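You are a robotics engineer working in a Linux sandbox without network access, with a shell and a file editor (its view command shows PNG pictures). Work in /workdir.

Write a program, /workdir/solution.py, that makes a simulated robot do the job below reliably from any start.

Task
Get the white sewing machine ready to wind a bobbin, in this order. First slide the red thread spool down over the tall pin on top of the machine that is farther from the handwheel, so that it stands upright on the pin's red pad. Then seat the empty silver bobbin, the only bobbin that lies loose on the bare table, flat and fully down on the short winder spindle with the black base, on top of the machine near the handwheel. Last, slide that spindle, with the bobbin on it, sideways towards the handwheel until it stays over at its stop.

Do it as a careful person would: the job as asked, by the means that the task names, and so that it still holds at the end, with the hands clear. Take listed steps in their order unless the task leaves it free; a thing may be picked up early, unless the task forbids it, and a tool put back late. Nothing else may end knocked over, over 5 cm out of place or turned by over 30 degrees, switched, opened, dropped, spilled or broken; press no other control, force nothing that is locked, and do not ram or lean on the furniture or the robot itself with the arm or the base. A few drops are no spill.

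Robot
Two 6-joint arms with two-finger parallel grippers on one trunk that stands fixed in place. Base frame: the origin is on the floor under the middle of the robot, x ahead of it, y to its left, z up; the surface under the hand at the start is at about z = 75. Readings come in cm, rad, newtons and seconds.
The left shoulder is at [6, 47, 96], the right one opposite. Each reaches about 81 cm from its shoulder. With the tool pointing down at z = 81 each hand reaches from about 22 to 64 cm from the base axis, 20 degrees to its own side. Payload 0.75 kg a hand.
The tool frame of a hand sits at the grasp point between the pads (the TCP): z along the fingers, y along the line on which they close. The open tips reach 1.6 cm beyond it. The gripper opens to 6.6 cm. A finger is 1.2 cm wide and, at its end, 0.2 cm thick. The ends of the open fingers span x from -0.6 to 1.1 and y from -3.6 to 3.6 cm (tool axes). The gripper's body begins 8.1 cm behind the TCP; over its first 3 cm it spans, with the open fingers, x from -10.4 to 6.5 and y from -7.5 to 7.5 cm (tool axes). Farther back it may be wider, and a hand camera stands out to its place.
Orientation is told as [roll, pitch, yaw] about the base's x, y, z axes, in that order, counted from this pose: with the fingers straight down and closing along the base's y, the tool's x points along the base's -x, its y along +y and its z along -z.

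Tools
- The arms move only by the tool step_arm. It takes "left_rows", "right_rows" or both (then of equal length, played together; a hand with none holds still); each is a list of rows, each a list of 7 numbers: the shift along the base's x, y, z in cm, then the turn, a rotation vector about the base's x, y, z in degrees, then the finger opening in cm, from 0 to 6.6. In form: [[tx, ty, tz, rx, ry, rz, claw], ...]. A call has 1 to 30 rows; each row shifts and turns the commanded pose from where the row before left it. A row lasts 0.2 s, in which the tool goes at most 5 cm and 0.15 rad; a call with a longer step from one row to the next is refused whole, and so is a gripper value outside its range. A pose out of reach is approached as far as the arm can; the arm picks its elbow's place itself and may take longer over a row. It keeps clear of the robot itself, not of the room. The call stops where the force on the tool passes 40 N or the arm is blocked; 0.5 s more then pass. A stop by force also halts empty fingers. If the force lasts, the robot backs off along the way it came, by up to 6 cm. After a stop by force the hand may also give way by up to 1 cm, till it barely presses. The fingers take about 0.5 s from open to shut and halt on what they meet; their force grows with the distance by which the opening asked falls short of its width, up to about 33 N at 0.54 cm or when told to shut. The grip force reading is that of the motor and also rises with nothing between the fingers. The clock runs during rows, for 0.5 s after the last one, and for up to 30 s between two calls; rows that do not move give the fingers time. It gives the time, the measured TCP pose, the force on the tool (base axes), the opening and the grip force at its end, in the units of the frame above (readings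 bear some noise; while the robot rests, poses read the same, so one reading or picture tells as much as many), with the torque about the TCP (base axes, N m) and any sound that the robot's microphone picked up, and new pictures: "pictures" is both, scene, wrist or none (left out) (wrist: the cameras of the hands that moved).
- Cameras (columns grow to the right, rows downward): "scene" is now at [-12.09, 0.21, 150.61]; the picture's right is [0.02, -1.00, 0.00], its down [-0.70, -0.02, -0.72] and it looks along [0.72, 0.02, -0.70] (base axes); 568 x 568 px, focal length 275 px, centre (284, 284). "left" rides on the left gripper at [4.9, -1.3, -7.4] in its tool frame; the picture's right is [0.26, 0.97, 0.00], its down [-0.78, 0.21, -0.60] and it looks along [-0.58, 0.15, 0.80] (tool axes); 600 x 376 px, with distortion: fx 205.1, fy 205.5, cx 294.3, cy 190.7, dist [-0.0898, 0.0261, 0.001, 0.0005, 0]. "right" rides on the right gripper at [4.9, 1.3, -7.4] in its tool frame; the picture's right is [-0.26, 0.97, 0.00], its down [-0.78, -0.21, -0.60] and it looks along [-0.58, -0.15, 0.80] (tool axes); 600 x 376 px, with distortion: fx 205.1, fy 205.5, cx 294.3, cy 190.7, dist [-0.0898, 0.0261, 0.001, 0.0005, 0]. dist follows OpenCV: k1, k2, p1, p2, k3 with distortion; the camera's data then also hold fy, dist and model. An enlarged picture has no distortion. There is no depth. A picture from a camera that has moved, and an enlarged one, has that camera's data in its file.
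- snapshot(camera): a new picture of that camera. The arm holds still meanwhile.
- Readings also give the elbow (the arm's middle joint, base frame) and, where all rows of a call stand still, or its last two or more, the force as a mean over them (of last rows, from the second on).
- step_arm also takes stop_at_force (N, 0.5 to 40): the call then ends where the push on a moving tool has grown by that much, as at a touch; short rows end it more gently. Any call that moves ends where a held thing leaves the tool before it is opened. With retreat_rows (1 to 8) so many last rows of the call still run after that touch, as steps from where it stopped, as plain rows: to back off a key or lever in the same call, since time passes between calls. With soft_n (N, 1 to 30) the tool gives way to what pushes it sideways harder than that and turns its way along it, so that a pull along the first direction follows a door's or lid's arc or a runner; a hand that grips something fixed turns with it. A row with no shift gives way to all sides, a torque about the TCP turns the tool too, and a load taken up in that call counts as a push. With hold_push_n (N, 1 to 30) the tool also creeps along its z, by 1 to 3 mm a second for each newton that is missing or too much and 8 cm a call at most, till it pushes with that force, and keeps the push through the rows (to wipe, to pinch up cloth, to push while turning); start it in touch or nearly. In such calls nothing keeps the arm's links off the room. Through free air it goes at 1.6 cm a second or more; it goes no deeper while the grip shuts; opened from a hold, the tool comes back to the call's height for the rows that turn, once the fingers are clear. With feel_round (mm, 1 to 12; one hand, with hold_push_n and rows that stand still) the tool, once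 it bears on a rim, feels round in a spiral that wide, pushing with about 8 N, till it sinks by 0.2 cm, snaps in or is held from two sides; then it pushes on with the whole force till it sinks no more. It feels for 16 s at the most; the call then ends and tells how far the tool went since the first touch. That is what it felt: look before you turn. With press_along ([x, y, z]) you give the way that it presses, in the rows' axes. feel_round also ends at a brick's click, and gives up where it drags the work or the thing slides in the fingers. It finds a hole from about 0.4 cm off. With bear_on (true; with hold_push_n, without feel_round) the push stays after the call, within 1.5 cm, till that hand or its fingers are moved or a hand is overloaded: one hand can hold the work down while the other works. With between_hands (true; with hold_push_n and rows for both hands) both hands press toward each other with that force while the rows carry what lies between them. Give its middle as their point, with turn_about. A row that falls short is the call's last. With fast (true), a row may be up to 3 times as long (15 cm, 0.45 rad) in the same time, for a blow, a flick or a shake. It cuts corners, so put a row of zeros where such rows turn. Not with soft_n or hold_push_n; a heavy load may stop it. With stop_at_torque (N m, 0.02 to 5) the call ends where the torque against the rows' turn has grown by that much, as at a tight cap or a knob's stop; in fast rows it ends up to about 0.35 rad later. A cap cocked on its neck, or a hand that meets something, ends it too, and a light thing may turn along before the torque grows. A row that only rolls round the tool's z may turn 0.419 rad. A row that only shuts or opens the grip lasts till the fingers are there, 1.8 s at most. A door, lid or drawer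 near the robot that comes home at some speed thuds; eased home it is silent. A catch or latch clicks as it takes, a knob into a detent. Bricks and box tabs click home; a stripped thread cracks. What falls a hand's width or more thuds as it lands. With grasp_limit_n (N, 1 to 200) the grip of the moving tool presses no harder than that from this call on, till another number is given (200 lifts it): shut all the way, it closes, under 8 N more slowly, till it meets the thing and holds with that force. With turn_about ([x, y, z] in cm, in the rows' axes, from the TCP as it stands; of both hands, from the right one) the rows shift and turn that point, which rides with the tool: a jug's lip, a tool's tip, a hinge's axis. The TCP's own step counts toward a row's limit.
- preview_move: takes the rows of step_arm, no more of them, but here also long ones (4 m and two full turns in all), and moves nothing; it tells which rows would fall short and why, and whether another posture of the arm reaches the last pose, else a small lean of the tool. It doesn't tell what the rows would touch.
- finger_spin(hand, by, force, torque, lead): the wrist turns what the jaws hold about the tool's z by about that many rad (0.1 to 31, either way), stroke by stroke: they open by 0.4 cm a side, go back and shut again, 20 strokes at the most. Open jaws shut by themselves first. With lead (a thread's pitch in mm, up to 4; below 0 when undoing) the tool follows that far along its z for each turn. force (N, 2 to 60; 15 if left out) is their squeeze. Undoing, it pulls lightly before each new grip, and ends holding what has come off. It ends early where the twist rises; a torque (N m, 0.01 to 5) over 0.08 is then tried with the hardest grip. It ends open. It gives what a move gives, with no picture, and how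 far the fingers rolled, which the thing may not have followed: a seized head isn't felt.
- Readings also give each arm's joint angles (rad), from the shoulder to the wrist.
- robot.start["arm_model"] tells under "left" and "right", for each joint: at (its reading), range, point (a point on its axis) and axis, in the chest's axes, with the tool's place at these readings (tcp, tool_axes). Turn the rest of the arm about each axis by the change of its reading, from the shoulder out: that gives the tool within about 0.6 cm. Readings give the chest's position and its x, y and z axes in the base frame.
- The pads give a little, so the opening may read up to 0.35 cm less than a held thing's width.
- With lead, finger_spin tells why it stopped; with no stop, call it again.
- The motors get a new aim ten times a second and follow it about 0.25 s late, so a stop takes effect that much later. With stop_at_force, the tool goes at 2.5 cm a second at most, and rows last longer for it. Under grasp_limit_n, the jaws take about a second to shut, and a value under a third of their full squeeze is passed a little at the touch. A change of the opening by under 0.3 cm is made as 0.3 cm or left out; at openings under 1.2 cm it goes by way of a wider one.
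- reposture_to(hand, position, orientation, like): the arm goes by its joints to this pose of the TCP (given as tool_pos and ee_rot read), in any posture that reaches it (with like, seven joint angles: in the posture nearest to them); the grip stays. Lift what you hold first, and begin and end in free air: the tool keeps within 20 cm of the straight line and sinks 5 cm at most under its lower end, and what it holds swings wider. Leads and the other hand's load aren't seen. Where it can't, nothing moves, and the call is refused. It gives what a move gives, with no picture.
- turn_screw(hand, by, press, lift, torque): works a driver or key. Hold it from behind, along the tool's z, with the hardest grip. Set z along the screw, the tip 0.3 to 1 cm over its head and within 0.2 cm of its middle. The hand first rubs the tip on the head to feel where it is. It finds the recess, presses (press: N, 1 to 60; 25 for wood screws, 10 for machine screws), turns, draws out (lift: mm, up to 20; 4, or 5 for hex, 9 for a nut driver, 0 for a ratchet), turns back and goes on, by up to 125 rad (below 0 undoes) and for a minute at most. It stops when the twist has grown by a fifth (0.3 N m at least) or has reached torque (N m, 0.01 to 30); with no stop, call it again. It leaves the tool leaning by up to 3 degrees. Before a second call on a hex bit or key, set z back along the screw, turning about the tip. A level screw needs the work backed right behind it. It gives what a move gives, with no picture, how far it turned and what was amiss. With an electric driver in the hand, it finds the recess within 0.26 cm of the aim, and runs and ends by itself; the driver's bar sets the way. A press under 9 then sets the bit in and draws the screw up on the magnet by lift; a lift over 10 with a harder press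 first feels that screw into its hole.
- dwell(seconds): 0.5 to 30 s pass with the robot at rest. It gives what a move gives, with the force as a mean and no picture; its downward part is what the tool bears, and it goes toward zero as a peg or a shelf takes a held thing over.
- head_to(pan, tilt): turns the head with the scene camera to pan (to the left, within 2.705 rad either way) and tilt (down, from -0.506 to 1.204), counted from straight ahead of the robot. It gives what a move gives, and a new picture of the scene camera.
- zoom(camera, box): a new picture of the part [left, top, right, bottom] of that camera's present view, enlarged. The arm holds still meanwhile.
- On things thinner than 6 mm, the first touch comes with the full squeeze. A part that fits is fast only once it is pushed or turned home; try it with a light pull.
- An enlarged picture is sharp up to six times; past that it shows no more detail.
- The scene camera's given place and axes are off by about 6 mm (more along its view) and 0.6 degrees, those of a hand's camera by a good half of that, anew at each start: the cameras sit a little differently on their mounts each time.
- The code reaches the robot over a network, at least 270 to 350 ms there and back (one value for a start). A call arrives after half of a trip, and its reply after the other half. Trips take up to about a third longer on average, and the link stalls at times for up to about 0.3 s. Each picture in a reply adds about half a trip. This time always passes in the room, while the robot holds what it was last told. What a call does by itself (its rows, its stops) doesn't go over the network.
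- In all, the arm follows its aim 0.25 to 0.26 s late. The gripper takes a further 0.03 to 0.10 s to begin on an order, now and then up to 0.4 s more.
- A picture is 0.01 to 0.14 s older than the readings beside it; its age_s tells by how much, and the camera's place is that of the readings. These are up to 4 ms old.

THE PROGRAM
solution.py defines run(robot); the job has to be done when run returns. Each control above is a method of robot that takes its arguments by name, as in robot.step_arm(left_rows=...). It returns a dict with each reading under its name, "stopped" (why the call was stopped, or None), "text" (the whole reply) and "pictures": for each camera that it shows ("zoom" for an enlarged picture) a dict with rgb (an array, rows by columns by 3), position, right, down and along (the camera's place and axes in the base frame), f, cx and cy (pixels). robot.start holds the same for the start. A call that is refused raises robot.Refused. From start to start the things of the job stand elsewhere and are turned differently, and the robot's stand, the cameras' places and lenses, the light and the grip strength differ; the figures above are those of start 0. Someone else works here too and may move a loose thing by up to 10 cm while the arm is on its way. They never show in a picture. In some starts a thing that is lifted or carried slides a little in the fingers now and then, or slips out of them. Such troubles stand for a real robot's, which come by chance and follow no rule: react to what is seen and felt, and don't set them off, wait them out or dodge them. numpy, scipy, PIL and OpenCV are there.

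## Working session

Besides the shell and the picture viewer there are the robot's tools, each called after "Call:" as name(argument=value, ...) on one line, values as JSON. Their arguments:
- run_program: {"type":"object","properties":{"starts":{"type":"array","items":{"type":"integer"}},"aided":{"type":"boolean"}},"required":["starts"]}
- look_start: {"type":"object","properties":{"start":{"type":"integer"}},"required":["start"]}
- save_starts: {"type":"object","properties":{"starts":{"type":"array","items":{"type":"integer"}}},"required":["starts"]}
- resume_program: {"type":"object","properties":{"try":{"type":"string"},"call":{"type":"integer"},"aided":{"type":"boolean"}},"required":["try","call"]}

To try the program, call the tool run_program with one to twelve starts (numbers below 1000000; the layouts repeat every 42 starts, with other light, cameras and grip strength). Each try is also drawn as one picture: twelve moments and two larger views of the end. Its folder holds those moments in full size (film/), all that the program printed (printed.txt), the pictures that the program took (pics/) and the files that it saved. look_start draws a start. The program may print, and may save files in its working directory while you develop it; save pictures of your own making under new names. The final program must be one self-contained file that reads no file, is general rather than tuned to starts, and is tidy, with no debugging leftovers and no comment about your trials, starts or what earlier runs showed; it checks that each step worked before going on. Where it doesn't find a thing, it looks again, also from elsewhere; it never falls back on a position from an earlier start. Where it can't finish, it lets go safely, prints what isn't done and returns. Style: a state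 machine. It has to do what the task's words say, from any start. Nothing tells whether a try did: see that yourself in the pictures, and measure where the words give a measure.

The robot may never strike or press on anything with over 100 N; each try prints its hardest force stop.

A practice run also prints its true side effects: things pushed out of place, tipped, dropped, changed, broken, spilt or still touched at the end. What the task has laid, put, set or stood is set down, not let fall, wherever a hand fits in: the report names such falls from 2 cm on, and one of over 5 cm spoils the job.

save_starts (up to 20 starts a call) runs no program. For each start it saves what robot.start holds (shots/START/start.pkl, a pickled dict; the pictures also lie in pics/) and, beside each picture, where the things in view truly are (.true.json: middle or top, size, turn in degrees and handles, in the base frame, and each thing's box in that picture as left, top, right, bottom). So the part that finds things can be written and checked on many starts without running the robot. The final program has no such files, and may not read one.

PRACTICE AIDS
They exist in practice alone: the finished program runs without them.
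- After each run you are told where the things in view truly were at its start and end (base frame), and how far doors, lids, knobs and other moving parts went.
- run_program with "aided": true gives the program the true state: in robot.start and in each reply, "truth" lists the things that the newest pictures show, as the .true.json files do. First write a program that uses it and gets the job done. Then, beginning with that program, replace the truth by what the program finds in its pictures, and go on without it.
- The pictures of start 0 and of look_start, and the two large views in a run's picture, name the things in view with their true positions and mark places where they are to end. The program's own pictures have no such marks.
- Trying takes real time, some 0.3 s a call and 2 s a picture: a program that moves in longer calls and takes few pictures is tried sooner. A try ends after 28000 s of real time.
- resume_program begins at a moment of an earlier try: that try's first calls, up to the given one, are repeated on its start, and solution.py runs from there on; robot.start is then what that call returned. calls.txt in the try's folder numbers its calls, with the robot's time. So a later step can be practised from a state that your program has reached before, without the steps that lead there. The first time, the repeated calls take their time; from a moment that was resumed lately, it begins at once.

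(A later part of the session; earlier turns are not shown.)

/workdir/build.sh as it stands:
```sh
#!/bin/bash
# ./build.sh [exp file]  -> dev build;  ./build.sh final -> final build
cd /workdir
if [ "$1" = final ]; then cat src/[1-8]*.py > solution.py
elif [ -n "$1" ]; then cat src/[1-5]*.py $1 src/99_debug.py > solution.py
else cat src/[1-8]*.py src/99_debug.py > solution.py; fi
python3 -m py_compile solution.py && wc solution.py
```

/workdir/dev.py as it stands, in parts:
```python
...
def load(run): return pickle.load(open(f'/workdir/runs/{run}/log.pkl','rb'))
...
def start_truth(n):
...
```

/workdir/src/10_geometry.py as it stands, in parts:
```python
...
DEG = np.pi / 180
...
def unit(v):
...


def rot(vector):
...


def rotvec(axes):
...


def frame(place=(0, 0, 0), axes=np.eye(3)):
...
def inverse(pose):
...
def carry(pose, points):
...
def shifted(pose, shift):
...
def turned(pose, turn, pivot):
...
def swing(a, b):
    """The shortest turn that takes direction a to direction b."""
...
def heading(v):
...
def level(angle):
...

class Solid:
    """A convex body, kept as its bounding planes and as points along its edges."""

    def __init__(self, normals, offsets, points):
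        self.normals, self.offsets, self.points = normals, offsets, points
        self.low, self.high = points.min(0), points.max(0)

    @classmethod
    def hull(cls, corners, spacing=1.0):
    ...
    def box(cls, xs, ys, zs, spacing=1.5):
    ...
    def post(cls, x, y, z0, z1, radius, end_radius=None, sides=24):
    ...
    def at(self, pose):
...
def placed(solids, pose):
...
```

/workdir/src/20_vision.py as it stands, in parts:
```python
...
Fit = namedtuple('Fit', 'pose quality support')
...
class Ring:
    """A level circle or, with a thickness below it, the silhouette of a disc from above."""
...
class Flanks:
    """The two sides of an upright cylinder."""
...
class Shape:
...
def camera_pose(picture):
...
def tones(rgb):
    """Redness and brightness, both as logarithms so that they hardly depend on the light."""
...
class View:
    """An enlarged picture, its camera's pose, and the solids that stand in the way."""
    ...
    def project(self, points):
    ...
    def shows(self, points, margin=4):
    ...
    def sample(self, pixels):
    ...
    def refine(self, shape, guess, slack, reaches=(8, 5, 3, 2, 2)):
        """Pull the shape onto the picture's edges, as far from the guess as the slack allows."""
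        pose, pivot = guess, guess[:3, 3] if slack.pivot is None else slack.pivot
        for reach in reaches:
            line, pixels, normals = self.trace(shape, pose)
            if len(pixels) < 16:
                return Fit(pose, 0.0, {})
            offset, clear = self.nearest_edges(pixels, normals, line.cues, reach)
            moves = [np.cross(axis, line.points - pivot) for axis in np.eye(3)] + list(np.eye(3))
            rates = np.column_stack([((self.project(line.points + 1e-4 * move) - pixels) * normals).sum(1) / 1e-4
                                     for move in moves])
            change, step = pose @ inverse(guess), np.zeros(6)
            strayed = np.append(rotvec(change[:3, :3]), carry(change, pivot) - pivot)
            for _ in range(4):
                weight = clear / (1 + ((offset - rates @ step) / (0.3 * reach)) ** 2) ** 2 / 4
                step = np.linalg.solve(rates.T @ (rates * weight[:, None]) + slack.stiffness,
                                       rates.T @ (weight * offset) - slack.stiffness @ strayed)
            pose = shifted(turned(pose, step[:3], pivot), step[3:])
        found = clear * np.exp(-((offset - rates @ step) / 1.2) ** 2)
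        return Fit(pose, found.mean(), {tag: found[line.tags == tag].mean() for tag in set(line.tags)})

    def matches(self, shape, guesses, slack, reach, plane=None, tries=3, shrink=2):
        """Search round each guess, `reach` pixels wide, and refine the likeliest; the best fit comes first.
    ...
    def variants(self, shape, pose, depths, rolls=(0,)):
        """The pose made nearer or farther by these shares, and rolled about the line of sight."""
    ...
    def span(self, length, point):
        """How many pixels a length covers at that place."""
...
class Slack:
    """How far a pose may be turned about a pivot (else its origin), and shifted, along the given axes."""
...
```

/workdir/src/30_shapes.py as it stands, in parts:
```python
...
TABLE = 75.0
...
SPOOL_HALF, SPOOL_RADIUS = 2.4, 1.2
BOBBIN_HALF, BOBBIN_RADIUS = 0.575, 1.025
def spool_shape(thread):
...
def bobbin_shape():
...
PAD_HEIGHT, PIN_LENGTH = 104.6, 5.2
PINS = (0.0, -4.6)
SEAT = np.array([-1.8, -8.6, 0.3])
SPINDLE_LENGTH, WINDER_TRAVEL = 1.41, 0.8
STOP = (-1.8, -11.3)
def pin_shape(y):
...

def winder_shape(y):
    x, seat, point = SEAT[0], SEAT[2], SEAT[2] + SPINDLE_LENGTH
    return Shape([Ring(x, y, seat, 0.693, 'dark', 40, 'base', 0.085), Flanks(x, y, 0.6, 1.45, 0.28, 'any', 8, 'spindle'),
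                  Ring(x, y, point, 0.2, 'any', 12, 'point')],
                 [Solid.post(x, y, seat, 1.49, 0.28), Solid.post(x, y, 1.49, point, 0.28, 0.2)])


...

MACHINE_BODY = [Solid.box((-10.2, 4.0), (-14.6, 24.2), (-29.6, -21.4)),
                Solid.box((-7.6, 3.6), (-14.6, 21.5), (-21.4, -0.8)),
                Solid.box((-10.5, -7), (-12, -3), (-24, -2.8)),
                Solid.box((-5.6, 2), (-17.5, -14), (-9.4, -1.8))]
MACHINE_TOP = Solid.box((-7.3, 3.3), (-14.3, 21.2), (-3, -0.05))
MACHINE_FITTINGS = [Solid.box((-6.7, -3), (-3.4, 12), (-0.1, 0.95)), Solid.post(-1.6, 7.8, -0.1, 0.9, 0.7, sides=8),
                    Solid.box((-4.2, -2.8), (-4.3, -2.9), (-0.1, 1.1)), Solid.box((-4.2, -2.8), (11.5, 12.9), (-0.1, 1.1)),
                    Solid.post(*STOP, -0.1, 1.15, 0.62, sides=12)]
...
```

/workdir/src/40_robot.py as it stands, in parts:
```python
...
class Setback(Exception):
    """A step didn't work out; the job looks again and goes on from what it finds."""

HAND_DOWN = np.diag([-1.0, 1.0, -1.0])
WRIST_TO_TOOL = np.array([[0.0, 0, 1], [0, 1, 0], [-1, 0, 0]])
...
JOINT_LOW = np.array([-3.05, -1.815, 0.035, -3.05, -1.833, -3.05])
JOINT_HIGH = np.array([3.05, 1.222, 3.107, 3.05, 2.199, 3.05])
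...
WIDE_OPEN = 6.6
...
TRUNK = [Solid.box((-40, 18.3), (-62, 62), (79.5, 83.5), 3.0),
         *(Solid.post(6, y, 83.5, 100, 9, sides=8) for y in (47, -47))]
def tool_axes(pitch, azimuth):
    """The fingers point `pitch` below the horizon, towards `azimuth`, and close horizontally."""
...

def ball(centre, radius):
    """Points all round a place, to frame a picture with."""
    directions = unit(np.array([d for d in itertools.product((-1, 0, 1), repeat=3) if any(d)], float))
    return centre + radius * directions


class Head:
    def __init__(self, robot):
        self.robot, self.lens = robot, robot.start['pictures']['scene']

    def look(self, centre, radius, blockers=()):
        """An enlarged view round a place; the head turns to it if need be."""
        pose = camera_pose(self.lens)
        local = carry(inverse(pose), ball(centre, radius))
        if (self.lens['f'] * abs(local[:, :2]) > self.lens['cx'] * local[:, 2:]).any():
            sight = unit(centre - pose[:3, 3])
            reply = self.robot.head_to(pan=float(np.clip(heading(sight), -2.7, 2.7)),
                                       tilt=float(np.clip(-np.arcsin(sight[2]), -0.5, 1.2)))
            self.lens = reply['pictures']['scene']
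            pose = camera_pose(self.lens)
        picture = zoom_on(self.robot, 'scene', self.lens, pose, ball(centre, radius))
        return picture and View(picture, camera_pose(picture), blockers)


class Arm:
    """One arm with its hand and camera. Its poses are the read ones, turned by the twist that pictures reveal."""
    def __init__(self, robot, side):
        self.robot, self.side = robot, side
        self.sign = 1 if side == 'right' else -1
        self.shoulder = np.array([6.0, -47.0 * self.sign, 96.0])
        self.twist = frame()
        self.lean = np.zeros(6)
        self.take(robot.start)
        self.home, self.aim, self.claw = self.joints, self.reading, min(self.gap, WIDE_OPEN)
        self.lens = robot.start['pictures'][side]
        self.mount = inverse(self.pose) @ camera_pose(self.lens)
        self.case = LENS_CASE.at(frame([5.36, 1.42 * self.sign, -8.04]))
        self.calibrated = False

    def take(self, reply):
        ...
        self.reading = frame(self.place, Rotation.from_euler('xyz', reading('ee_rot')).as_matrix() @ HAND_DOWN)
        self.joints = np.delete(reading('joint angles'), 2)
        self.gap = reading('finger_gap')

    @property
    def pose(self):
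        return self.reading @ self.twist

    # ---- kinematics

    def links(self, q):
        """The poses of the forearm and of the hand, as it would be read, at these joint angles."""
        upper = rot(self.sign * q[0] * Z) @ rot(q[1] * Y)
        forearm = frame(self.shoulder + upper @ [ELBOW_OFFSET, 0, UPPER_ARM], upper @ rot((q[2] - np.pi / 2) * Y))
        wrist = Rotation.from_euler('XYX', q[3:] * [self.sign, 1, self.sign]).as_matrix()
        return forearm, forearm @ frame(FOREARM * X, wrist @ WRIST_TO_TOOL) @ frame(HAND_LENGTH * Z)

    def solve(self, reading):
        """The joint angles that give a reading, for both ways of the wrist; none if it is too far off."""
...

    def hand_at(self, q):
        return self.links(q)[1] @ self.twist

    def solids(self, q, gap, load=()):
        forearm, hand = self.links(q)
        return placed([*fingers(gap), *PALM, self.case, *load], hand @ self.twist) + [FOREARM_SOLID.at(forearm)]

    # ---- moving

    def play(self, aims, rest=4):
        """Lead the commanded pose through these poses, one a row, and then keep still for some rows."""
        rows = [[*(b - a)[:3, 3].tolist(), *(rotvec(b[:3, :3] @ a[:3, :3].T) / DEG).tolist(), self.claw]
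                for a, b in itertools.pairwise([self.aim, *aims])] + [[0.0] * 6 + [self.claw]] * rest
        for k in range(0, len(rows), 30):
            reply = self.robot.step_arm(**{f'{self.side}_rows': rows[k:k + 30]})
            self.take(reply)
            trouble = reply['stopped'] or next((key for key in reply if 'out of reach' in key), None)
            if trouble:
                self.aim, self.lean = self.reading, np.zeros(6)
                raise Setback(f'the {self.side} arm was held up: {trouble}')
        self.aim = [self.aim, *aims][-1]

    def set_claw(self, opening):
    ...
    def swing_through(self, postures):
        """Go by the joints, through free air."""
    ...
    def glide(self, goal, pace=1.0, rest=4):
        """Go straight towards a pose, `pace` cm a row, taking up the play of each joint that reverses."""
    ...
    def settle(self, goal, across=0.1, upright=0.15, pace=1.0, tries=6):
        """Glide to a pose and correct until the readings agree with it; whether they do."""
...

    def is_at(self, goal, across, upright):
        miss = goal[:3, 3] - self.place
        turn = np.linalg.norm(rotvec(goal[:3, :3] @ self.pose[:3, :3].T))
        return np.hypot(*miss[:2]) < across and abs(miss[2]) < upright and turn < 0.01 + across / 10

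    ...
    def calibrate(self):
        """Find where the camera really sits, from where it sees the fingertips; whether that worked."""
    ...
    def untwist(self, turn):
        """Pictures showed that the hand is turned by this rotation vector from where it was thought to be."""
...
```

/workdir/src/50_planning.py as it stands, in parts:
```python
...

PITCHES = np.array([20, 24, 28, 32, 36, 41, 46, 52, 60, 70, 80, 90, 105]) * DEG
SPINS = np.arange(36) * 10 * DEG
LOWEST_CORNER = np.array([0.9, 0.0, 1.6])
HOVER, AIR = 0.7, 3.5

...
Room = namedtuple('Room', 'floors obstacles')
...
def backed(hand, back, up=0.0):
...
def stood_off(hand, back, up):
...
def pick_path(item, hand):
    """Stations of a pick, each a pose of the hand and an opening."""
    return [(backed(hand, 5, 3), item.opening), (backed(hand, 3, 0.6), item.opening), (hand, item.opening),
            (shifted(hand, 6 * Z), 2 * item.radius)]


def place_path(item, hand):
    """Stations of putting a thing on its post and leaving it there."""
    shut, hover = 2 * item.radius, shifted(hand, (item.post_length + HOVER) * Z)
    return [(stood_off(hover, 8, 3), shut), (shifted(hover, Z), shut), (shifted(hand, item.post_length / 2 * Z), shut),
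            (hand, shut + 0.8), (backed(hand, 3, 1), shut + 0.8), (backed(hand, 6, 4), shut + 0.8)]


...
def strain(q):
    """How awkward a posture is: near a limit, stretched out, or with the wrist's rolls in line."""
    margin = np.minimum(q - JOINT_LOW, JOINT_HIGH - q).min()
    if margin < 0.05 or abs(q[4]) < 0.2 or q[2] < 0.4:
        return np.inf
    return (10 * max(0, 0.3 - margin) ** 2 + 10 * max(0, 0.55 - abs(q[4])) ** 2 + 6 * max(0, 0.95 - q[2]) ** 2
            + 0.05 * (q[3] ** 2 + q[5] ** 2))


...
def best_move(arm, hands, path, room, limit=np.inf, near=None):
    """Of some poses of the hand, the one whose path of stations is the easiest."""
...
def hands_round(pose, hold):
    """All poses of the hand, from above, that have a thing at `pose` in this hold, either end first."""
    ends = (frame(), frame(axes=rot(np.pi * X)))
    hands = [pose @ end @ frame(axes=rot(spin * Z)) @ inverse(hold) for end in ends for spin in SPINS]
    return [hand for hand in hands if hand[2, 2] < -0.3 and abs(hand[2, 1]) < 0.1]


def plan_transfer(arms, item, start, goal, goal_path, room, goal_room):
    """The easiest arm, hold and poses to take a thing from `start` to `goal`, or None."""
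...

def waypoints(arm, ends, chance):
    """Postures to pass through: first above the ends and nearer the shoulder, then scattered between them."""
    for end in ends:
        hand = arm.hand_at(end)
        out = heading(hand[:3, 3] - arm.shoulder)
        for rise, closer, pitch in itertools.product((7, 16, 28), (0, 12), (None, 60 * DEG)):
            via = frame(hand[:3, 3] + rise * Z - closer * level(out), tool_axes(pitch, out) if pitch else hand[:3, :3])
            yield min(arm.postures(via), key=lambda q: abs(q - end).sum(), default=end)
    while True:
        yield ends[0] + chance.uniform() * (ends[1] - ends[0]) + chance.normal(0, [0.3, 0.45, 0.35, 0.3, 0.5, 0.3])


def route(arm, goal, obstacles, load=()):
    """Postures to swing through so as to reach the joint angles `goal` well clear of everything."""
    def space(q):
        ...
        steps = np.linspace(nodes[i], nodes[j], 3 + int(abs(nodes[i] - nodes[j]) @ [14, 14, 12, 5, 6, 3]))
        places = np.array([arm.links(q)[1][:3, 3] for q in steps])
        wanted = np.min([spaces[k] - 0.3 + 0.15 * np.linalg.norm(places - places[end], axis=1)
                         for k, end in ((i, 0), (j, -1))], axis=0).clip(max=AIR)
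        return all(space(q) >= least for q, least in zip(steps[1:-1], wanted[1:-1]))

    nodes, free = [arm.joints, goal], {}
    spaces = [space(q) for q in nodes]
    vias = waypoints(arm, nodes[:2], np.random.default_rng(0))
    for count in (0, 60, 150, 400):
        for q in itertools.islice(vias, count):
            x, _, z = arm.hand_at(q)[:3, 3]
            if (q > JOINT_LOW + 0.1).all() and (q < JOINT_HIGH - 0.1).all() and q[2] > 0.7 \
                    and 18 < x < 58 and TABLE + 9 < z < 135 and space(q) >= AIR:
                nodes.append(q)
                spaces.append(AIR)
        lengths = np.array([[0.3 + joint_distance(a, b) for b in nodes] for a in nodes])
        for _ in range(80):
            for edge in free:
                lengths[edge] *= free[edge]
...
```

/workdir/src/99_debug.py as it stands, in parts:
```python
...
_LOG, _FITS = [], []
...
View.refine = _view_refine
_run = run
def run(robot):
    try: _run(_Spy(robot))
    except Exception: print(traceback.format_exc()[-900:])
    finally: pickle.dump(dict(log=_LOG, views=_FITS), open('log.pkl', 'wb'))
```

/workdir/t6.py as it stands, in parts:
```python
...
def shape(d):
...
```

```bash
cd /workdir && python3 - <<'EOF'
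s=open('src/20_vision.py').read()
s=s.replace("return Fit(pose, found.mean(), {tag","return Fit(pose, found.sum() / max(len(found), 80), {tag")
open('src/20_vision.py','w').write(s)

s=open('src/30_shapes.py').read()
a=s.index('def winder_shape'); b=s.index('MACHINE_BODY =')
s=s[:a]+'''def winder_shape(slid):
    x, y, seat, point = SEAT[0], SEAT[1] - slid, SEAT[2], SEAT[2] + SPINDLE_LENGTH
    return Shape([Ring(x, y, seat - 0.01, 0.69, 'dark', 40, 'base', 0.08), Ring(x, y, point, 0.2, 'any', 12, 'point'),
                  Flanks(x, y, 0.6, 1.45, 0.28, 'any', 8, 'spindle')],
                 [Solid.post(x, y, seat, 1.49, 0.28), Solid.post(x, y, 1.49, point, 0.28, 0.2)])


def joined(*shapes):
    return Shape([edge for shape in shapes for edge in shape.edges], [s for shape in shapes for s in shape.solids])


SPOOL, ANY_SPOOL, BOBBIN = spool_shape('red'), spool_shape('any'), bobbin_shape()
STOP_POST = Shape([Flanks(*STOP, 0.1, 0.85, 0.6, 'any', 6, 'stop'), Ring(*STOP, 1.13, 0.45, 'any', 20, 'stop')],
                  [Solid.post(*STOP, -0.1, 0.98, 0.6), Solid.post(*STOP, 0.98, 1.13, 0.6, 0.45)])
FIXED_TOP = joined(pin_shape(PINS[0]), pin_shape(PINS[1]), STOP_POST)
TOP = joined(FIXED_TOP, winder_shape(0))
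TOP_MIDDLE = np.array([-0.9, -5.4, 2.0])

'''+s[b:]
a=s.index('POSTS =')
s=s[:a]+'''PIN_SOLIDS = [Solid.post(0, y, 0, PIN_LENGTH, 0.25, sides=8) for y in PINS]
SPINDLE_SOLID = Solid.post(*SEAT[:2], 0, SEAT[2] + SPINDLE_LENGTH, 0.3, sides=8)
BEHIND_MACHINE = Solid.box((16, 60), (-120, 120), (-30, 70), 500)
TABLE_TOP = Solid.box((-200, 200), (-200, 200), (TABLE - 50, TABLE), 500)


class Item(namedtuple('Item', 'name shape half radius opening pitch grips seat post post_length lookout first_look')):
    """A thing that goes on a post.

    It is best held at `pitch`. A grip tells where the fingers' lowest corner lies: so far beyond the thing's axis,
    so high above its foot. From `lookout` (back, up) over the post's tip the hand's camera has a free view.
    """
    __hash__, __eq__ = object.__hash__, object.__eq__

    def body(self, pose):
        return Solid.post(0, 0, -self.half, self.half, self.radius + 0.045, sides=10).at(pose)

    def on_post(self, machine, offset=(0, 0, 0)):
        return machine @ frame(self.seat + self.half * Z + offset)

    def offset(self, machine, pose):
        """Where its foot is from the seat, in the machine's axes."""
        return carry(inverse(machine), pose[:3, 3] - self.half * pose[:3, 2] * np.sign(pose[2, 2])) - self.seat

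    def surroundings(self, pose, margin):
        return np.vstack([ball(carry(pose, end * self.half * Z), self.radius + margin) for end in (-1, 1)])


RED_SPOOL = Item('red spool', SPOOL, SPOOL_HALF, SPOOL_RADIUS, opening=4.6, pitch=36 * DEG,
                 grips=((0.8, 2.3), (0.8, 2.8), (0.8, 3.5), (0.35, 2.8)), seat=np.zeros(3), post=PIN_SOLIDS[0],
                 post_length=PIN_LENGTH, lookout=(6, 3), first_look=(-14, 27))
EMPTY_BOBBIN = Item('bobbin', BOBBIN, BOBBIN_HALF, BOBBIN_RADIUS, opening=3.8, pitch=52 * DEG,
                    grips=((0.25, 0.2), (0.05, 0.2)), seat=SEAT, post=SPINDLE_SOLID,
                    post_length=SPINDLE_LENGTH, lookout=(1.5, 5), first_look=(-14, -22))
'''
open('src/30_shapes.py','w').write(s)

s=open('src/40_robot.py').read()
a=s.index('def ball('); b=s.index('class Head:')
ball=s[a:b]; s=s[:a]+s[b:]
s=s.replace('''HAND_DOWN =''','''class Halt(Setback):
    """An arm stopped short of where it was sent."""


HAND_DOWN =''',1)
s=s.replace("raise Setback(f'the {self.side} arm was held up","raise Halt(f'the {self.side} arm was held up")
s=s.replace("        self.home, self.aim, self.claw = self.joints, self.reading, min(self.gap, WIDE_OPEN)\n","        self.aim, self.claw, self.heard = self.reading, min(self.gap, WIDE_OPEN), ''\n")
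s=s.replace('''    # ---- moving
''','''    def resting(self, pitch=60 * DEG):
        """Joint angles with the hand high up by the shoulder, out of the head's way."""
        return min(self.solve(frame(self.shoulder + [22, -4 * self.sign, 24], tool_axes(pitch, 0))), key=lambda q: abs(q[3]))

    # ---- moving
''')
s=s.replace("""            self.take(reply)
            trouble""","""            self.take(reply)
            self.heard += str(reply.get('heard', ''))
            trouble""")
s=s.replace('''    def is_at(self''','''    def sink(self, depth, lead):
        """Let the hand straight down by `depth`, or until the command has run `lead` ahead of it."""
        start, aim = self.place[2], self.aim[2, 3]
        while start - self.place[2] < depth and (aim - self.aim[2, 3]) - (start - self.place[2]) < lead:
            step = np.clip(0.5 * (depth - start + self.place[2]), 0.3, 0.9)
            self.play([shifted(self.aim, -share * step * Z) for share in (0.25, 0.5, 0.75, 1)], 2)
        return start - self.place[2]

    def is_at(self''')
open('src/40_robot.py','w').write(s)
s=open('src/10_geometry.py').read()
s=s.replace("class Solid:",ball+"class Solid:")
open('src/10_geometry.py','w').write(s)

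s=open('src/50_planning.py').read()
s=s.replace("PITCHES = np.array([20, 24,","PITCHES = np.array([12, 16, 20, 24,")
s=s.replace("hand[2, 2] < -0.3","hand[2, 2] < -0.15")
s=s.replace("""    shut, hover = 2 * item.radius, shifted(hand, (item.post_length + HOVER) * Z)
    return [(stood_off(hover, 8, 3), shut), (shifted(hover, Z), shut), (shifted(hand, item.post_length / 2 * Z), shut),
            (hand, shut + 0.8), (backed(hand, 3, 1), shut + 0.8), (backed(hand, 6, 4), shut + 0.8)]
""","""    shut, tip = 2 * item.radius, shifted(hand, item.post_length * Z)
    return [(stood_off(tip, *item.lookout), shut), (shifted(tip, HOVER * Z), shut),
            (shifted(hand, item.post_length / 2 * Z), shut), *leaving_path(item, hand)]


def set_down_path(item, hand):
    return [(shifted(hand, 6 * Z), 2 * item.radius), *leaving_path(item, hand)]


def leaving_path(item, hand):
    return [(pose, 2 * item.radius + LOOSE) for pose in (hand, backed(hand, 3, 1), backed(hand, 6, 4))]
""")
s=s.replace("HOVER, AIR = 0.7, 3.5","HOVER, LOOSE, AIR = 2.0, 0.9, 3.5")
s=s.replace("6 * max(0, 0.95 - q[2]) ** 2","10 * max(0, 1.05 - q[2]) ** 2")
s=s.replace("""            x, _, z = arm.hand_at(q)[:3, 3]
            if (q > JOINT_LOW + 0.1).all() and (q < JOINT_HIGH - 0.1).all() and q[2] > 0.7 \\
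                    and 18 < x < 58 and TABLE + 9 < z < 135 and space(q) >= AIR:
""","""            place = arm.hand_at(q)[:3, 3]
            if (min(*(q - JOINT_LOW), *(JOINT_HIGH - q)) > 0.1 and q[2] > 0.8 and (low < place).all()
                    and (place < high).all() and space(q) >= AIR):
""")
s=s.replace("""    vias = waypoints(""","""    sides = [arm.hand_at(q)[1, 3] for q in nodes]
    low, high = [18, min(sides) - 15, TABLE + 9], [60, max(sides) + 15, 135]
    vias = waypoints(""")
s=s.replace('''def waypoints(''','''def plan_look(arms, target, room):
    """An arm, and its joint angles, whose camera looks down on a place; None if there is none."""
    options = []
    for arm in arms:
        out = heading(target - arm.shoulder)
        turns = [tool_axes(pitch * DEG, out + aside * DEG) for pitch in (55, 70, 85) for aside in (-50, -25, 0, 25, 50)]
        hands = [frame(target - axes @ [-2, 0, distance], axes) for axes in turns for distance in (18, 26)]
        move = best_move(arm, hands, lambda hand: [(hand, WIDE_OPEN)], room, 3.0)
        if move:
            options.append((move.cost, arm, move.joints[0]))
    return min(options, key=lambda option: option[0])[1:] if options else None


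def waypoints(''')
open('src/50_planning.py','w').write(s)
EOF
cat > src/55_search.py <<'EOF'


# ---------------------------------------------------------------- finding things in pictures

GOOD = 0.5
CELL = 10.0


def machine_guesses(picture):
    """Poses of the machine that would explain two red spots at the height of its top, the likeliest first."""
    view = View(picture, camera_pose(picture))
    grid = np.stack(np.meshgrid(np.arange(20, 90, 0.25), np.arange(-90, 90, 0.25), PAD_HEIGHT), -1)[:, :, 0]
    redness = tones(view.sample(view.project(grid)))[..., 0]
    spots = cv2.GaussianBlur(redness, (0, 0), 3) - cv2.GaussianBlur(redness, (0, 0), 7)
    peaks = (spots == cv2.dilate(spots, np.ones((11, 11)))) & (spots > 0.04)
    pairs = [(min(s, t), frame(a, rot((heading(a - b) - np.pi / 2) * Z)))
             for (s, a), (t, b) in itertools.permutations(zip(spots[peaks], grid[peaks]), 2)
             if abs(np.linalg.norm(a - b) + PINS[1]) < 0.8]
    pairs.sort(key=lambda pair: -pair[0])
    return [pose for _, pose in pairs if pose[:2, 0] @ pose[:2, 3] > 0]


def machine_in(view, guess, doubt, turn, pivot=None):
    """The fit of the machine's top in a view, for a guess that is `doubt` cm and `turn` rad off at the most."""
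    middle = carry(guess, TOP_MIDDLE)
    depth = doubt / np.linalg.norm(middle - view.eye)
    guesses = [turned(pose, yaw * Z, middle) for yaw in (-turn, 0, turn) for pose in
               view.variants(TOP, guess, np.linspace(-depth, depth, 7), (-turn, -turn / 2, 0, turn / 2, turn))]
    return view.matches(TOP, guesses, Slack(turn, doubt, pivot), view.span(doubt, middle) + turn * view.focal, tries=6)[0]


def on_post_in(view, item, machine):
    """The item's offset from its seat if the view shows it on its post, else None."""
    slides = (0, WINDER_TRAVEL / 2, WINDER_TRAVEL) if item is EMPTY_BOBBIN else (0,)
    slack = Slack(2 * DEG, [0.04, 0.2, 0.3], axes=machine[:3, :3])
    fit = max((view.refine(item.shape, item.on_post(machine, (0, -slid, height)), slack, (5, 3, 2, 2))
               for slid in slides for height in np.arange(0, 1.3, 0.3)), key=lambda fit: fit.quality)
    return item.offset(machine, fit.pose) if is_item(view, item, fit) else None


def is_item(view, item, fit):
    """Whether a fit shows that very item: red thread on the spool, a bare hub on the bobbin."""
    if fit.quality < GOOD:
        return False
    if item is EMPTY_BOBBIN:
        return fit.support.get('hole', 1) > 0.3
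    axis = carry(fit.pose, np.linspace(-1.5 * Z, 1.5 * Z, 9))
    skin = axis + item.radius * unit(np.cross(np.cross(fit.pose[:3, 2], view.eye - axis), fit.pose[:3, 2]))
    skin = skin[view.shows(skin)]
    red, green, blue = np.median(view.sample(view.project(skin)), axis=0) + 4 if len(skin) else (1, 1, 1)
    return red > 1.6 * max(green, blue) and green < 1.5 * blue


def stances(item, spot, fallen):
    """The ways in which the item may rest on a spot."""
    lying = [frame(spot + item.radius * Z, rot(level(a) * np.pi / 2)) for a in np.arange(12) * np.pi / 12]
    return [frame(spot + item.half * Z)] + (lying if fallen else [])


def resting_fits(view, shape, item, spots, fallen):
    """The best fit of a thing that rests near each of the spots, the best of all first."""
    slack = Slack(np.array([1.2, 1.2, 15]) * DEG, [1.5, 1.5, 0.6])
    fits = [view.matches(shape, stances(item, spot, fallen), slack, view.span(0.7 * CELL, spot), Z)[0] for spot in spots]
    return sorted(fits, key=lambda fit: -fit.quality)


def patch(centre):
    """Spots that together cover a square round a place."""
    return centre + CELL * np.array([(i, j, 0) for i in (-1, 0, 1) for j in (-1, 0, 1)])


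def at_rest(pose):
    """The small turn that makes a thing at this pose stand exactly upright, or lie exactly level."""
    axis = pose[:3, 2]
    return swing(axis, np.sign(axis[2]) * Z if abs(axis[2]) > 0.7 else unit(axis * [1, 1, 0]))
EOF
cat > t11.py <<'EOF'
from dev import *
for n in range(46):
    st=pickle.load(open(f'shots/{n}/start.pkl','rb')); M=start_truth(n)[0]
    G=machine_guesses(st['pictures']['scene'])
    e=[np.linalg.norm((g-M)[:3,3]) for g in G]; k=int(np.argmin(e)) if e else -1
    print(n,len(G),k,(G[k]-M)[:2,3].round(1) if e else '',round((heading(G[k][:3,0])-heading(M[:3,0]))/DEG) if e else '',end=' | ')
EOF
python3 t11.py
```

```text
0 10 0 [1.1 0.3] 0 | 1 46 0 [-0.9  0.6] 0 | 2 18 0 [1.4 0.8] -3 | 3 35 0 [-1.4  0.8] 3 | 4 22 0 [1.1 0.5] 3 | 5 17 1 [-0.9  0.5] 0 | 6 24 0 [ 1.1 -0.4] 0 | 7 20 0 [-1.4  0.8] -3 | 8 24 0 [-0.9  0.1] 0 | 9 16 1 [ 0.6 -0.7] -3 | 10 42 0 [-1.1  0.3] 0 | 11 11 0 [0.6 0.8] 0 | 12 37 0 [-0.1  0.3] 0 | 13 15 0 [0.4 0.1] 0 | 14 19 0 [0.6 0.5] 0 | 15 12 0 [-2.1  0.5] 0 | 16 20 0 [-0.9 -0.2] 0 | 17 14 0 [ 1.9 -0.4] -3 | 18 30 0 [0.4 0.3] 0 | 19 33 0 [ 1.1 -0.5] 0 | 20 14 0 [ 1.6 -0.9] 0 | 21 67 0 [-1.   1.1] 0 | 22 19 0 [-0.1  0.1] 0 | 23 30 0 [-0.9 -0.2] 0 | 24 80 1 [ 1.1 -0.7] 0 | 25 47 0 [ 1.1 -0.5] 0 | 26 24 0 [ 5.1 -1.2] 0 | 27 17 0 [0.6 0.5] 0 | 28 19 0 [-1.   0.7] -2 | 29 35 0 [-1.1 -0.2] 0 | 30 31 1 [-0.4 -0.5] 3 | 31 15 0 [ 1.1 -0.7] -3 | 32 19 1 [-1.1 -0.4] -3 | 33 17 0 [-1.1  0.3] 0 | 34 24 0 [-0.9  0.3] 0 | 35 25 0 [-0.6  1. ] 0 | 36 28 0 [0.1 1.1] 0 | 37 37 0 [-1.9 -0.7] 0 | 38 23 0 [-0.9  0.3] 3 | 39 22 0 [ 0.9 -0.2] 0 | 40 14 0 [ 0.9 -0.4] 0 | 41 35 0 [-1.1 -0.2] 0 | 42 12 0 [-0.4  0.3] 0 | 43 21 0 [-0.4  0.1] 0 | 44 31 0 [1.4 1.1] 0 | 45 24 0 [-0.9  0.6] 0 | 
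```

```bash
cd /workdir && cat > src/60_job.py <<'EOF'


# ---------------------------------------------------------------- the job

MOST_SETBACKS = 14
SEATED = 0.12


class Job:
    """A state machine: each state does one step, checks it, and returns the next state."""

    def __init__(self, robot):
        self.head, self.arms = Head(robot), [Arm(robot, side) for side in ('left', 'right')]
        self.machine = None         # its pose as the head sees it
        self.mounted = {}           # the items on their posts, with their offsets from the seats
        self.neighbours = []        # other things that stand near the item
        self.last_seen, self.decoys, self.handled = {}, [], set()
        self.item = self.pose = None            # what is being worked on, and where the head sees it
        self.arm = self.hold = self.hand = None  # who does it, the item's pose in its hand, the hand's goal
        self.site = None            # the machine's pose as that hand's camera sees it
        self.spot = None            # where the item is to be set down on the table, if it is
        self.setbacks = 0

    def run(self):
        state = self.survey
        while state:
            try:
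                state = state()
            except Setback as setback:
                print(f'{state.__name__}: {setback}')
                self.setbacks += 1
                state = (None if state == self.give_up else self.recover if self.setbacks < MOST_SETBACKS
                         else self.give_up)
        print('Not done: ' + '; '.join(self.undone()) if self.undone() else 'The machine is ready to wind a bobbin.')

    def undone(self):
        steps = {'the red spool on its pin': self.is_seated(RED_SPOOL),
                 'the bobbin on the winder': self.is_seated(EMPTY_BOBBIN),
                 'the winder over at its stop': self.slid() > WINDER_TRAVEL - 0.15}
        return [step for step, done in steps.items() if not done]

    def is_seated(self, item):
        return item in self.mounted and self.mounted[item][2] < SEATED

    def slid(self):
        return -self.mounted[EMPTY_BOBBIN][1] if EMPTY_BOBBIN in self.mounted else 0.0

    # ---- the surroundings

    def room(self, target=None):
        """What is in the way, but for the post that `target` goes on."""
        posts = [post for post in (*PIN_SOLIDS, SPINDLE_SOLID) if not (target and post is target.post)]
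        loads = [item.body(item.on_post(frame(), at)) for item, at in self.mounted.items() if item is not target]
        return Room([TABLE_TOP, MACHINE_TOP.at(self.machine)],
                    placed([*MACHINE_BODY, *MACHINE_FITTINGS, *posts, *loads], self.machine) + TRUNK + self.neighbours)

    def blockers(self):
        """What may hide a loose thing from a camera."""
        return placed(MACHINE_BODY, self.machine) + TRUNK[:1]

    def travel(self, arm, joints):
        other, = (each for each in self.arms if each is not arm)
        floors, obstacles = self.room()
        obstacles += [*floors, BEHIND_MACHINE.at(self.machine), *other.solids(other.joints, other.gap)]
        load = [self.item.body(self.hold)] if arm.is_holding() else []
        arm.swing_through(route(arm, joints, obstacles, load))

    def park(self, arm):
        if abs(arm.joints - arm.resting()).max() > 0.1:
            self.travel(arm, arm.resting())

    # ---- looking for the item

    def searches(self, near):
        """Views that cover the table, nearest to a place first, each with the spots on which it may show the item."""
        centres = sorted((np.array([x, y, TABLE]) for x in (33, 60) for y in np.arange(-70, 71, 28)),
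                         key=lambda centre: np.linalg.norm(centre - near))
        patches = [patch(centre) for centre in (near, *centres)]
        if self.item in self.handled:
            ledges = [(-2, y, z) for z, ys in ((-0.1, (-10, 0, 10, 17)), (-21.4, (4, 12, 20))) for y in ys]
            patches.insert(1, carry(self.machine, ledges))
        for spots in patches:
            yield self.head.look(spots.mean(0), 20, self.blockers()), spots
            if spots is patches[0]:
                yield from self.close_look(spots)
        for spots in patches[1:]:
            yield from self.close_look(spots)

    def close_look(self, spots):
        look = plan_look(self.arms, spots.mean(0), self.room())
        if look:
            self.arm, joints = look
            self.travel(self.arm, joints)
            view = self.arm.look(np.vstack([ball(spot, 4) for spot in spots]), self.blockers())
            self.park(self.arm)
            yield view, spots

    def note_neighbours(self):
        place = np.append(self.pose[:2, 3], TABLE)
        view = self.head.look(place, 18, self.blockers())
        fits = resting_fits(view, ANY_SPOOL, RED_SPOOL, patch(place), False)
        self.neighbours = [RED_SPOOL.body(fit.pose) for fit in fits
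                           if fit.quality > GOOD and np.linalg.norm((fit.pose - self.pose)[:2, 3]) > 2]

    # ---- what the working hand sees

    def sight_item(self, pose, doubt):
        """The resting item's pose for this hand, near the given one."""
        arm, item = self.arm, self.item
        view = arm.look(item.surroundings(pose, doubt))
        depth = doubt / np.linalg.norm(pose[:3, 3] - arm.place + 10 * arm.pose[:3, 2])
        fit = view and view.matches(
            item.shape, view.variants(item.shape, pose, np.linspace(-depth, depth, 7) / 1.5, np.linspace(-2, 2, 5) * doubt * DEG),
            Slack(5 * DEG, 2.0), view.span(doubt, pose[:3, 3]), tries=5)[0]
        if not fit or not is_item(view, item, fit):
            self.decoys.append(self.pose[:3, 3])
            raise Setback(f'the {item.name} isn\'t where it was')
        turn = at_rest(fit.pose)
        arm.untwist(turn)
        seen = turned(fit.pose, turn, arm.place)
        axis = seen[:3, 2] * np.sign(seen[:3, 2] @ pose[:3, 2])
        return frame(seen[:3, 3], rot(swing(pose[:3, 2], axis)) @ pose[:3, :3])

    def sight_hold(self):
        """Look at how the item sits in the fingers; whether that is as was thought."""
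        arm, item = self.arm, self.item
        if not arm.is_holding():
            raise Setback(f'the {item.name} isn\'t in the hand')
        pose, axes = arm.pose @ self.hold, arm.pose[:3, :3]
        view = arm.look(item.surroundings(pose, 1.2))
        slack = Slack(np.array([3, 10, 3]) * DEG, [0.5, 0.2, 0.5], arm.place, axes)
        for tilts in (np.arange(-12, 13, 4), np.arange(-87, 88, 6)):
            guesses = [turned(guess, tilt * DEG * axes[:, 1], pose[:3, 3]) for tilt in tilts
                       for guess in view.variants(item.shape, pose, np.linspace(-0.1, 0.1, 7))]
            fit = view.matches(item.shape, guesses, slack, view.span(1.2, pose[:3, 3]), view.pose[:3, 2], tries=6)[0]
            if fit.quality > GOOD + 0.1:
                break
        if fit.quality < GOOD:
            raise Setback(f'the {item.name} can\'t be made out in the hand')
        return self.note_hold(fit.pose)

    def note_hold(self, pose):
        old, seen = self.hold, inverse(self.arm.pose) @ pose
        turn = swing(old[:3, 2], seen[:3, 2] * np.sign(seen[:3, 2] @ old[:3, 2]))
        self.hold = frame(seen[:3, 3], rot(turn) @ old[:3, :3])
        return np.linalg.norm(turn) < 4 * DEG and np.linalg.norm((seen - old)[:3, 3]) < 0.3

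    def note_site(self, fit):
        if fit.quality < GOOD:
            raise Setback('the machine\'s top can\'t be made out')
        turn = rotvec(self.machine[:3, :3] @ fit.pose[:3, :3].T)
        self.arm.untwist(turn)
        self.site = turned(fit.pose, turn, self.arm.place)

    def site_view(self, points):
        loads = [item.body(item.on_post(self.site, at)) for item, at in self.mounted.items() if item is not self.item]
        return self.arm.look(points, loads)

    def measure(self):
        """The held item's offset from its seat, from one picture of both."""
        arm, item = self.arm, self.item
        pose = arm.pose @ self.hold
        view = self.site_view(np.vstack([item.surroundings(pose, 0.3), ball(carry(self.site, item.seat), 2.0)]))
        held = view.refine(item.shape, pose, Slack(3 * DEG, 0.2))
        if held.quality < GOOD + 0.1 or not self.note_hold(held.pose):
            raise Setback(f'the {item.name} has shifted in the hand')
        view.blockers.append(item.body(held.pose))
        slack = Slack(0.7 * DEG, 0.2, held.pose[:3, 3])
        self.note_site(max((view.refine(TOP, guess, slack, (14, 8, 5, 3, 2, 2))
                            for guess in view.variants(TOP, self.site, (-0.02, 0, 0.02))), key=lambda fit: fit.quality))
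        return item.offset(self.site, arm.pose @ self.hold)

    def hand_over_post(self, height):
        """The hand's pose that has the item upright with its foot so high over the seat."""
        axis = self.hand[:3, :3] @ self.hold[:3, 2]
        hand = frame(axes=rot(swing(axis, np.sign(axis[2]) * Z)) @ self.hand[:3, :3])
        return shifted(hand, (self.item.on_post(self.site, height * Z) - hand @ self.hold)[:3, 3])

    # ---- the states

    def survey(self):
        for arm in self.arms:
            arm.claw = WIDE_OPEN
            for pitch in (60 * DEG, 35 * DEG, 10 * DEG):
                if not arm.calibrated:
                    arm.swing_through([arm.resting(pitch)])
                    arm.calibrate()
        for pan in (0, -0.5, 0.5):
            for guess in machine_guesses(self.head.lens if pan == 0 else self.head.turn(pan, 0.7))[:5]:
                fit = machine_in(self.head.look(carry(guess, TOP_MIDDLE), 10), guess, 5.0, 4 * DEG)
                if fit.quality > GOOD:
                    self.machine = frame([*fit.pose[:2, 3], PAD_HEIGHT], rot(heading(fit.pose[:3, 0]) * Z))
                    return self.inspect
        raise Setback('no sewing machine in sight')

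    def inspect(self):
        """With the arms out of the way, see how far the job has got and choose what comes next."""
        view = self.head.look(carry(self.machine, TOP_MIDDLE), 10)
        top = machine_in(view, self.machine, 2.5, 1.5 * DEG)
        offsets = {item: on_post_in(view, item, top.pose) for item in (RED_SPOOL, EMPTY_BOBBIN)}
        self.mounted = {item: offset for item, offset in offsets.items() if offset is not None}
        if not self.undone():
            return None
        self.item = EMPTY_BOBBIN if self.is_seated(RED_SPOOL) else RED_SPOOL
        if self.item not in self.mounted:
            return self.find
        self.pose = self.item.on_post(self.machine, self.mounted[self.item])
        return self.plan

    def find(self):
        item = self.item
        near = self.last_seen.get(item, carry(self.machine, [*item.first_look, 0]))
        for view, spots in self.searches(np.append(near[:2], TABLE)):
            for fit in resting_fits(view, item.shape, item, spots, item in self.handled) if view else ():
                if is_item(view, item, fit) and all(np.linalg.norm(fit.pose[:3, 3] - at) > 2 for at in self.decoys):
                    self.pose = turned(fit.pose, at_rest(fit.pose), fit.pose[:3, 3])
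                    floor = min(spots[:, 2], key=lambda z: abs(z - self.pose[2, 3]))
                    self.pose[2, 3] = floor + (item.half if abs(self.pose[2, 2]) > 0.7 else item.radius)
                    self.last_seen[item] = self.pose[:3, 3]
                    self.note_neighbours()
                    return self.plan
        self.decoys = []
        raise Setback(f'the {item.name} is nowhere to be seen')

    def plan(self):
        item, self.spot = self.item, None
        goal, goal_room = item.on_post(self.machine), self.room(item)
        room = goal_room if item in self.mounted else self.room()
        plan = plan_transfer(self.arms, item, self.pose, goal, place_path, room, goal_room)
        if not plan:
            raise Setback(f'no way to bring the {item.name} to its post')
        self.arm, self.hand = plan.arm, plan.pick.hand
        self.arm.claw = item.opening
        self.travel(self.arm, plan.pick.joints[0])
        return self.grasp

    def grasp(self):
        arm, item = self.arm, self.item
        self.hold = inverse(self.hand) @ self.pose
        pose = self.sight_item(self.sight_item(self.pose, 4.5), 0.8)
        for back, up, leeway in ((3, 1.2, 0.3), (0.3, 0.3, 0.15), (0, 0, 0.1)):
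            arm.settle(backed(pose @ inverse(self.hold), back, up), leeway, leeway, 5 * leeway)
            pose = self.sight_item(pose, 0.5 + 2 * leeway)
        self.hold, self.decoys = inverse(arm.pose) @ pose, []
        self.handled.add(item)
        arm.set_claw(0)
        self.sight_hold()
        arm.glide(shifted(arm.pose, 6 * Z))
        return self.carry

    def carry(self):
        arm, item = self.arm, self.item
        self.sight_hold()
        move = best_move(arm, hands_round(item.on_post(self.machine), self.hold), lambda hand: place_path(item, hand),
                         self.room(item), near=arm.joints)
        if not move:
            raise Setback(f'the {item.name} can\'t be put on in this grip')
        self.hand, self.site = move.hand, self.machine
        self.travel(arm, move.joints[0])
        if not self.sight_hold():
            return self.carry
        view = self.site_view(ball(carry(self.site, TOP_MIDDLE), 9))
        view.blockers.append(item.body(arm.pose @ self.hold))
        self.note_site(machine_in(view, self.site, 3.0, 5 * DEG, arm.place))
        return self.thread

    def thread(self):
        arm, item = self.arm, self.item
        arm.settle(self.hand_over_post(item.post_length + 2.5), 0.3, 0.5, 1.5)
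        return self.experiment

    def release(self):
        arm, item = self.arm, self.item
        arm.set_claw(2 * item.radius + LOOSE)
        arm.glide(backed(arm.pose, 3, 1))
        arm.glide(backed(arm.pose, 3, 3))
        self.mounted[item] = np.zeros(3)
        self.park(arm)
        return self.inspect

    def recover(self):
        if self.machine is None:
            return self.survey
        arm = self.arm
        if arm and arm.is_holding():
            arm.glide(shifted(arm.pose, 3 * Z))
            return self.carry
        for arm in self.arms:
            self.park(arm)
        return self.inspect

    def give_up(self):
        return None


def run(robot):
    Job(robot).run()
EOF
python3 - <<'EOF'
s=open('/workdir/src/40_robot.py').read()
s=s.replace('''    def look(self, centre, radius, blockers=()):''','''    def turn(self, pan, tilt):
        reply = self.robot.head_to(pan=float(np.clip(pan, -2.7, 2.7)), tilt=float(np.clip(tilt, -0.5, 1.2)))
        self.lens = reply['pictures']['scene']
        return self.lens

    def look(self, centre, radius, blockers=()):''')
s=s.replace('''            reply = self.robot.head_to(pan=float(np.clip(heading(sight), -2.7, 2.7)),
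                                       tilt=float(np.clip(-np.arcsin(sight[2]), -0.5, 1.2)))
            self.lens = reply['pictures']['scene']
            pose = camera_pose(self.lens)
''','''            pose = camera_pose(self.turn(heading(sight), -np.arcsin(sight[2])))
''')
s=s.replace('''    # ---- kinematics''','''    def is_holding(self):
        return self.claw == 0 and self.gap > 0.6

    # ---- kinematics''')
open('/workdir/src/40_robot.py','w').write(s)
s=open('/workdir/src/50_planning.py').read()
s=s.replace("return [(backed(hand, 5, 3), item.opening),","return [(backed(hand, 8, 5), item.opening),")
open('/workdir/src/50_planning.py','w').write(s)
s=open('/workdir/src/99_debug.py').read()
s=s.replace("_run = run\n","""def _truth(job, names=None):
    r = job.head.robot.snapshot(camera='scene'); th = r.get('truth') or job.head.robot.start.get('truth') or []
    pin = [t for t in job.head.robot.start.get('truth', []) if t['name'] == 'left spool pin']
    if not pin: return None
    M = frame(pin[0]['top'], rot(Z * (pin[0]['yaw'] + 90) * DEG))
    for t in th:
        if t['name'] == {'red spool': 'thread spool', 'bobbin': 'empty bobbin'}[job.item.name]:
            return (carry(inverse(M), t['centre']) - job.item.seat - job.item.half * Z).round(1), t['tilt']
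_EVENTS = []
def _wrap(name):
    f = getattr(Job, name)
    def g(s, *a, **k):
        _EVENTS.append((len(_LOG), len(_FITS), name, s.item and s.item.name))
        return f(s, *a, **k)
    g.__name__ = name
    setattr(Job, name, g)
for _n in 'survey inspect find plan grasp carry thread lower release slide set_down recover give_up'.split():
    if hasattr(Job, _n): _wrap(_n)
_run = run
""").replace("dict(log=_LOG, views=_FITS)","dict(log=_LOG, views=_FITS, events=_EVENTS)")
open('/workdir/src/99_debug.py','w').write(s)
EOF
cat > exp/f1.py <<'EOF'


def experiment(self):
    arm, item, robot = self.arm, self.item, self.arm.robot
    def show(tag):
        off = self.measure()
        print(tag, off.round(2), ((arm.pose @ self.hold)[:2, 2] / DEG).round(1), 'lag', round((arm.aim - arm.reading)[2, 3], 2), robot.last[arm.side + '_force'], f'{_FITS[-1]["fits"][0]["quality"]:.2f} {max(f["quality"] for f in _FITS[-1]["fits"][1:]):.2f}')
        return off
    for h in (1.5, 0.8, 0.3):
        off = show('down')
        arm.glide(shifted(self.hand_over_post(min(item.post_length + h, off[2] - 0.15)), [0.15, 0.15, 0]), 0.3)
    show('pre')
    r = robot.step_arm(**{arm.side + '_rows': [[0] * 6 + [0.0]] * 5}, hold_push_n=6, feel_round=4, press_along=[0, 0, -1])
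    arm.take(r)
    print({k: v for k, v in r.items() if not k.startswith(('left', 'right', 'chest', 'head', 'text', 'pictures', 'truth'))})
    print(r['text'][:300])
    show('post'); print(_truth(self))
    print(robot.preview_move(**{arm.side + '_rows': [[0] * 6 + [0.0]]})['text'][:300])
    arm.play([], 3); show('still')
    raise SystemExit
Job.experiment = experiment
_inspect = Job.inspect
def inspect(self):
    _inspect(self)
    print('machine', self.machine[:3, 3], self.mounted)
    self.item = EMPTY_BOBBIN
    return self.find
Job.inspect = inspect
EOF
sed -i 's#cat src/\[1-5\]\*.py \$1#cat src/[1-8]*.py $1#' build.sh; sed -i 's/except Exception: print(traceback/except BaseException: print(traceback/' src/99_debug.py; ./build.sh exp/f1.py
```

```text
 1380  8102 66396 solution.py
```

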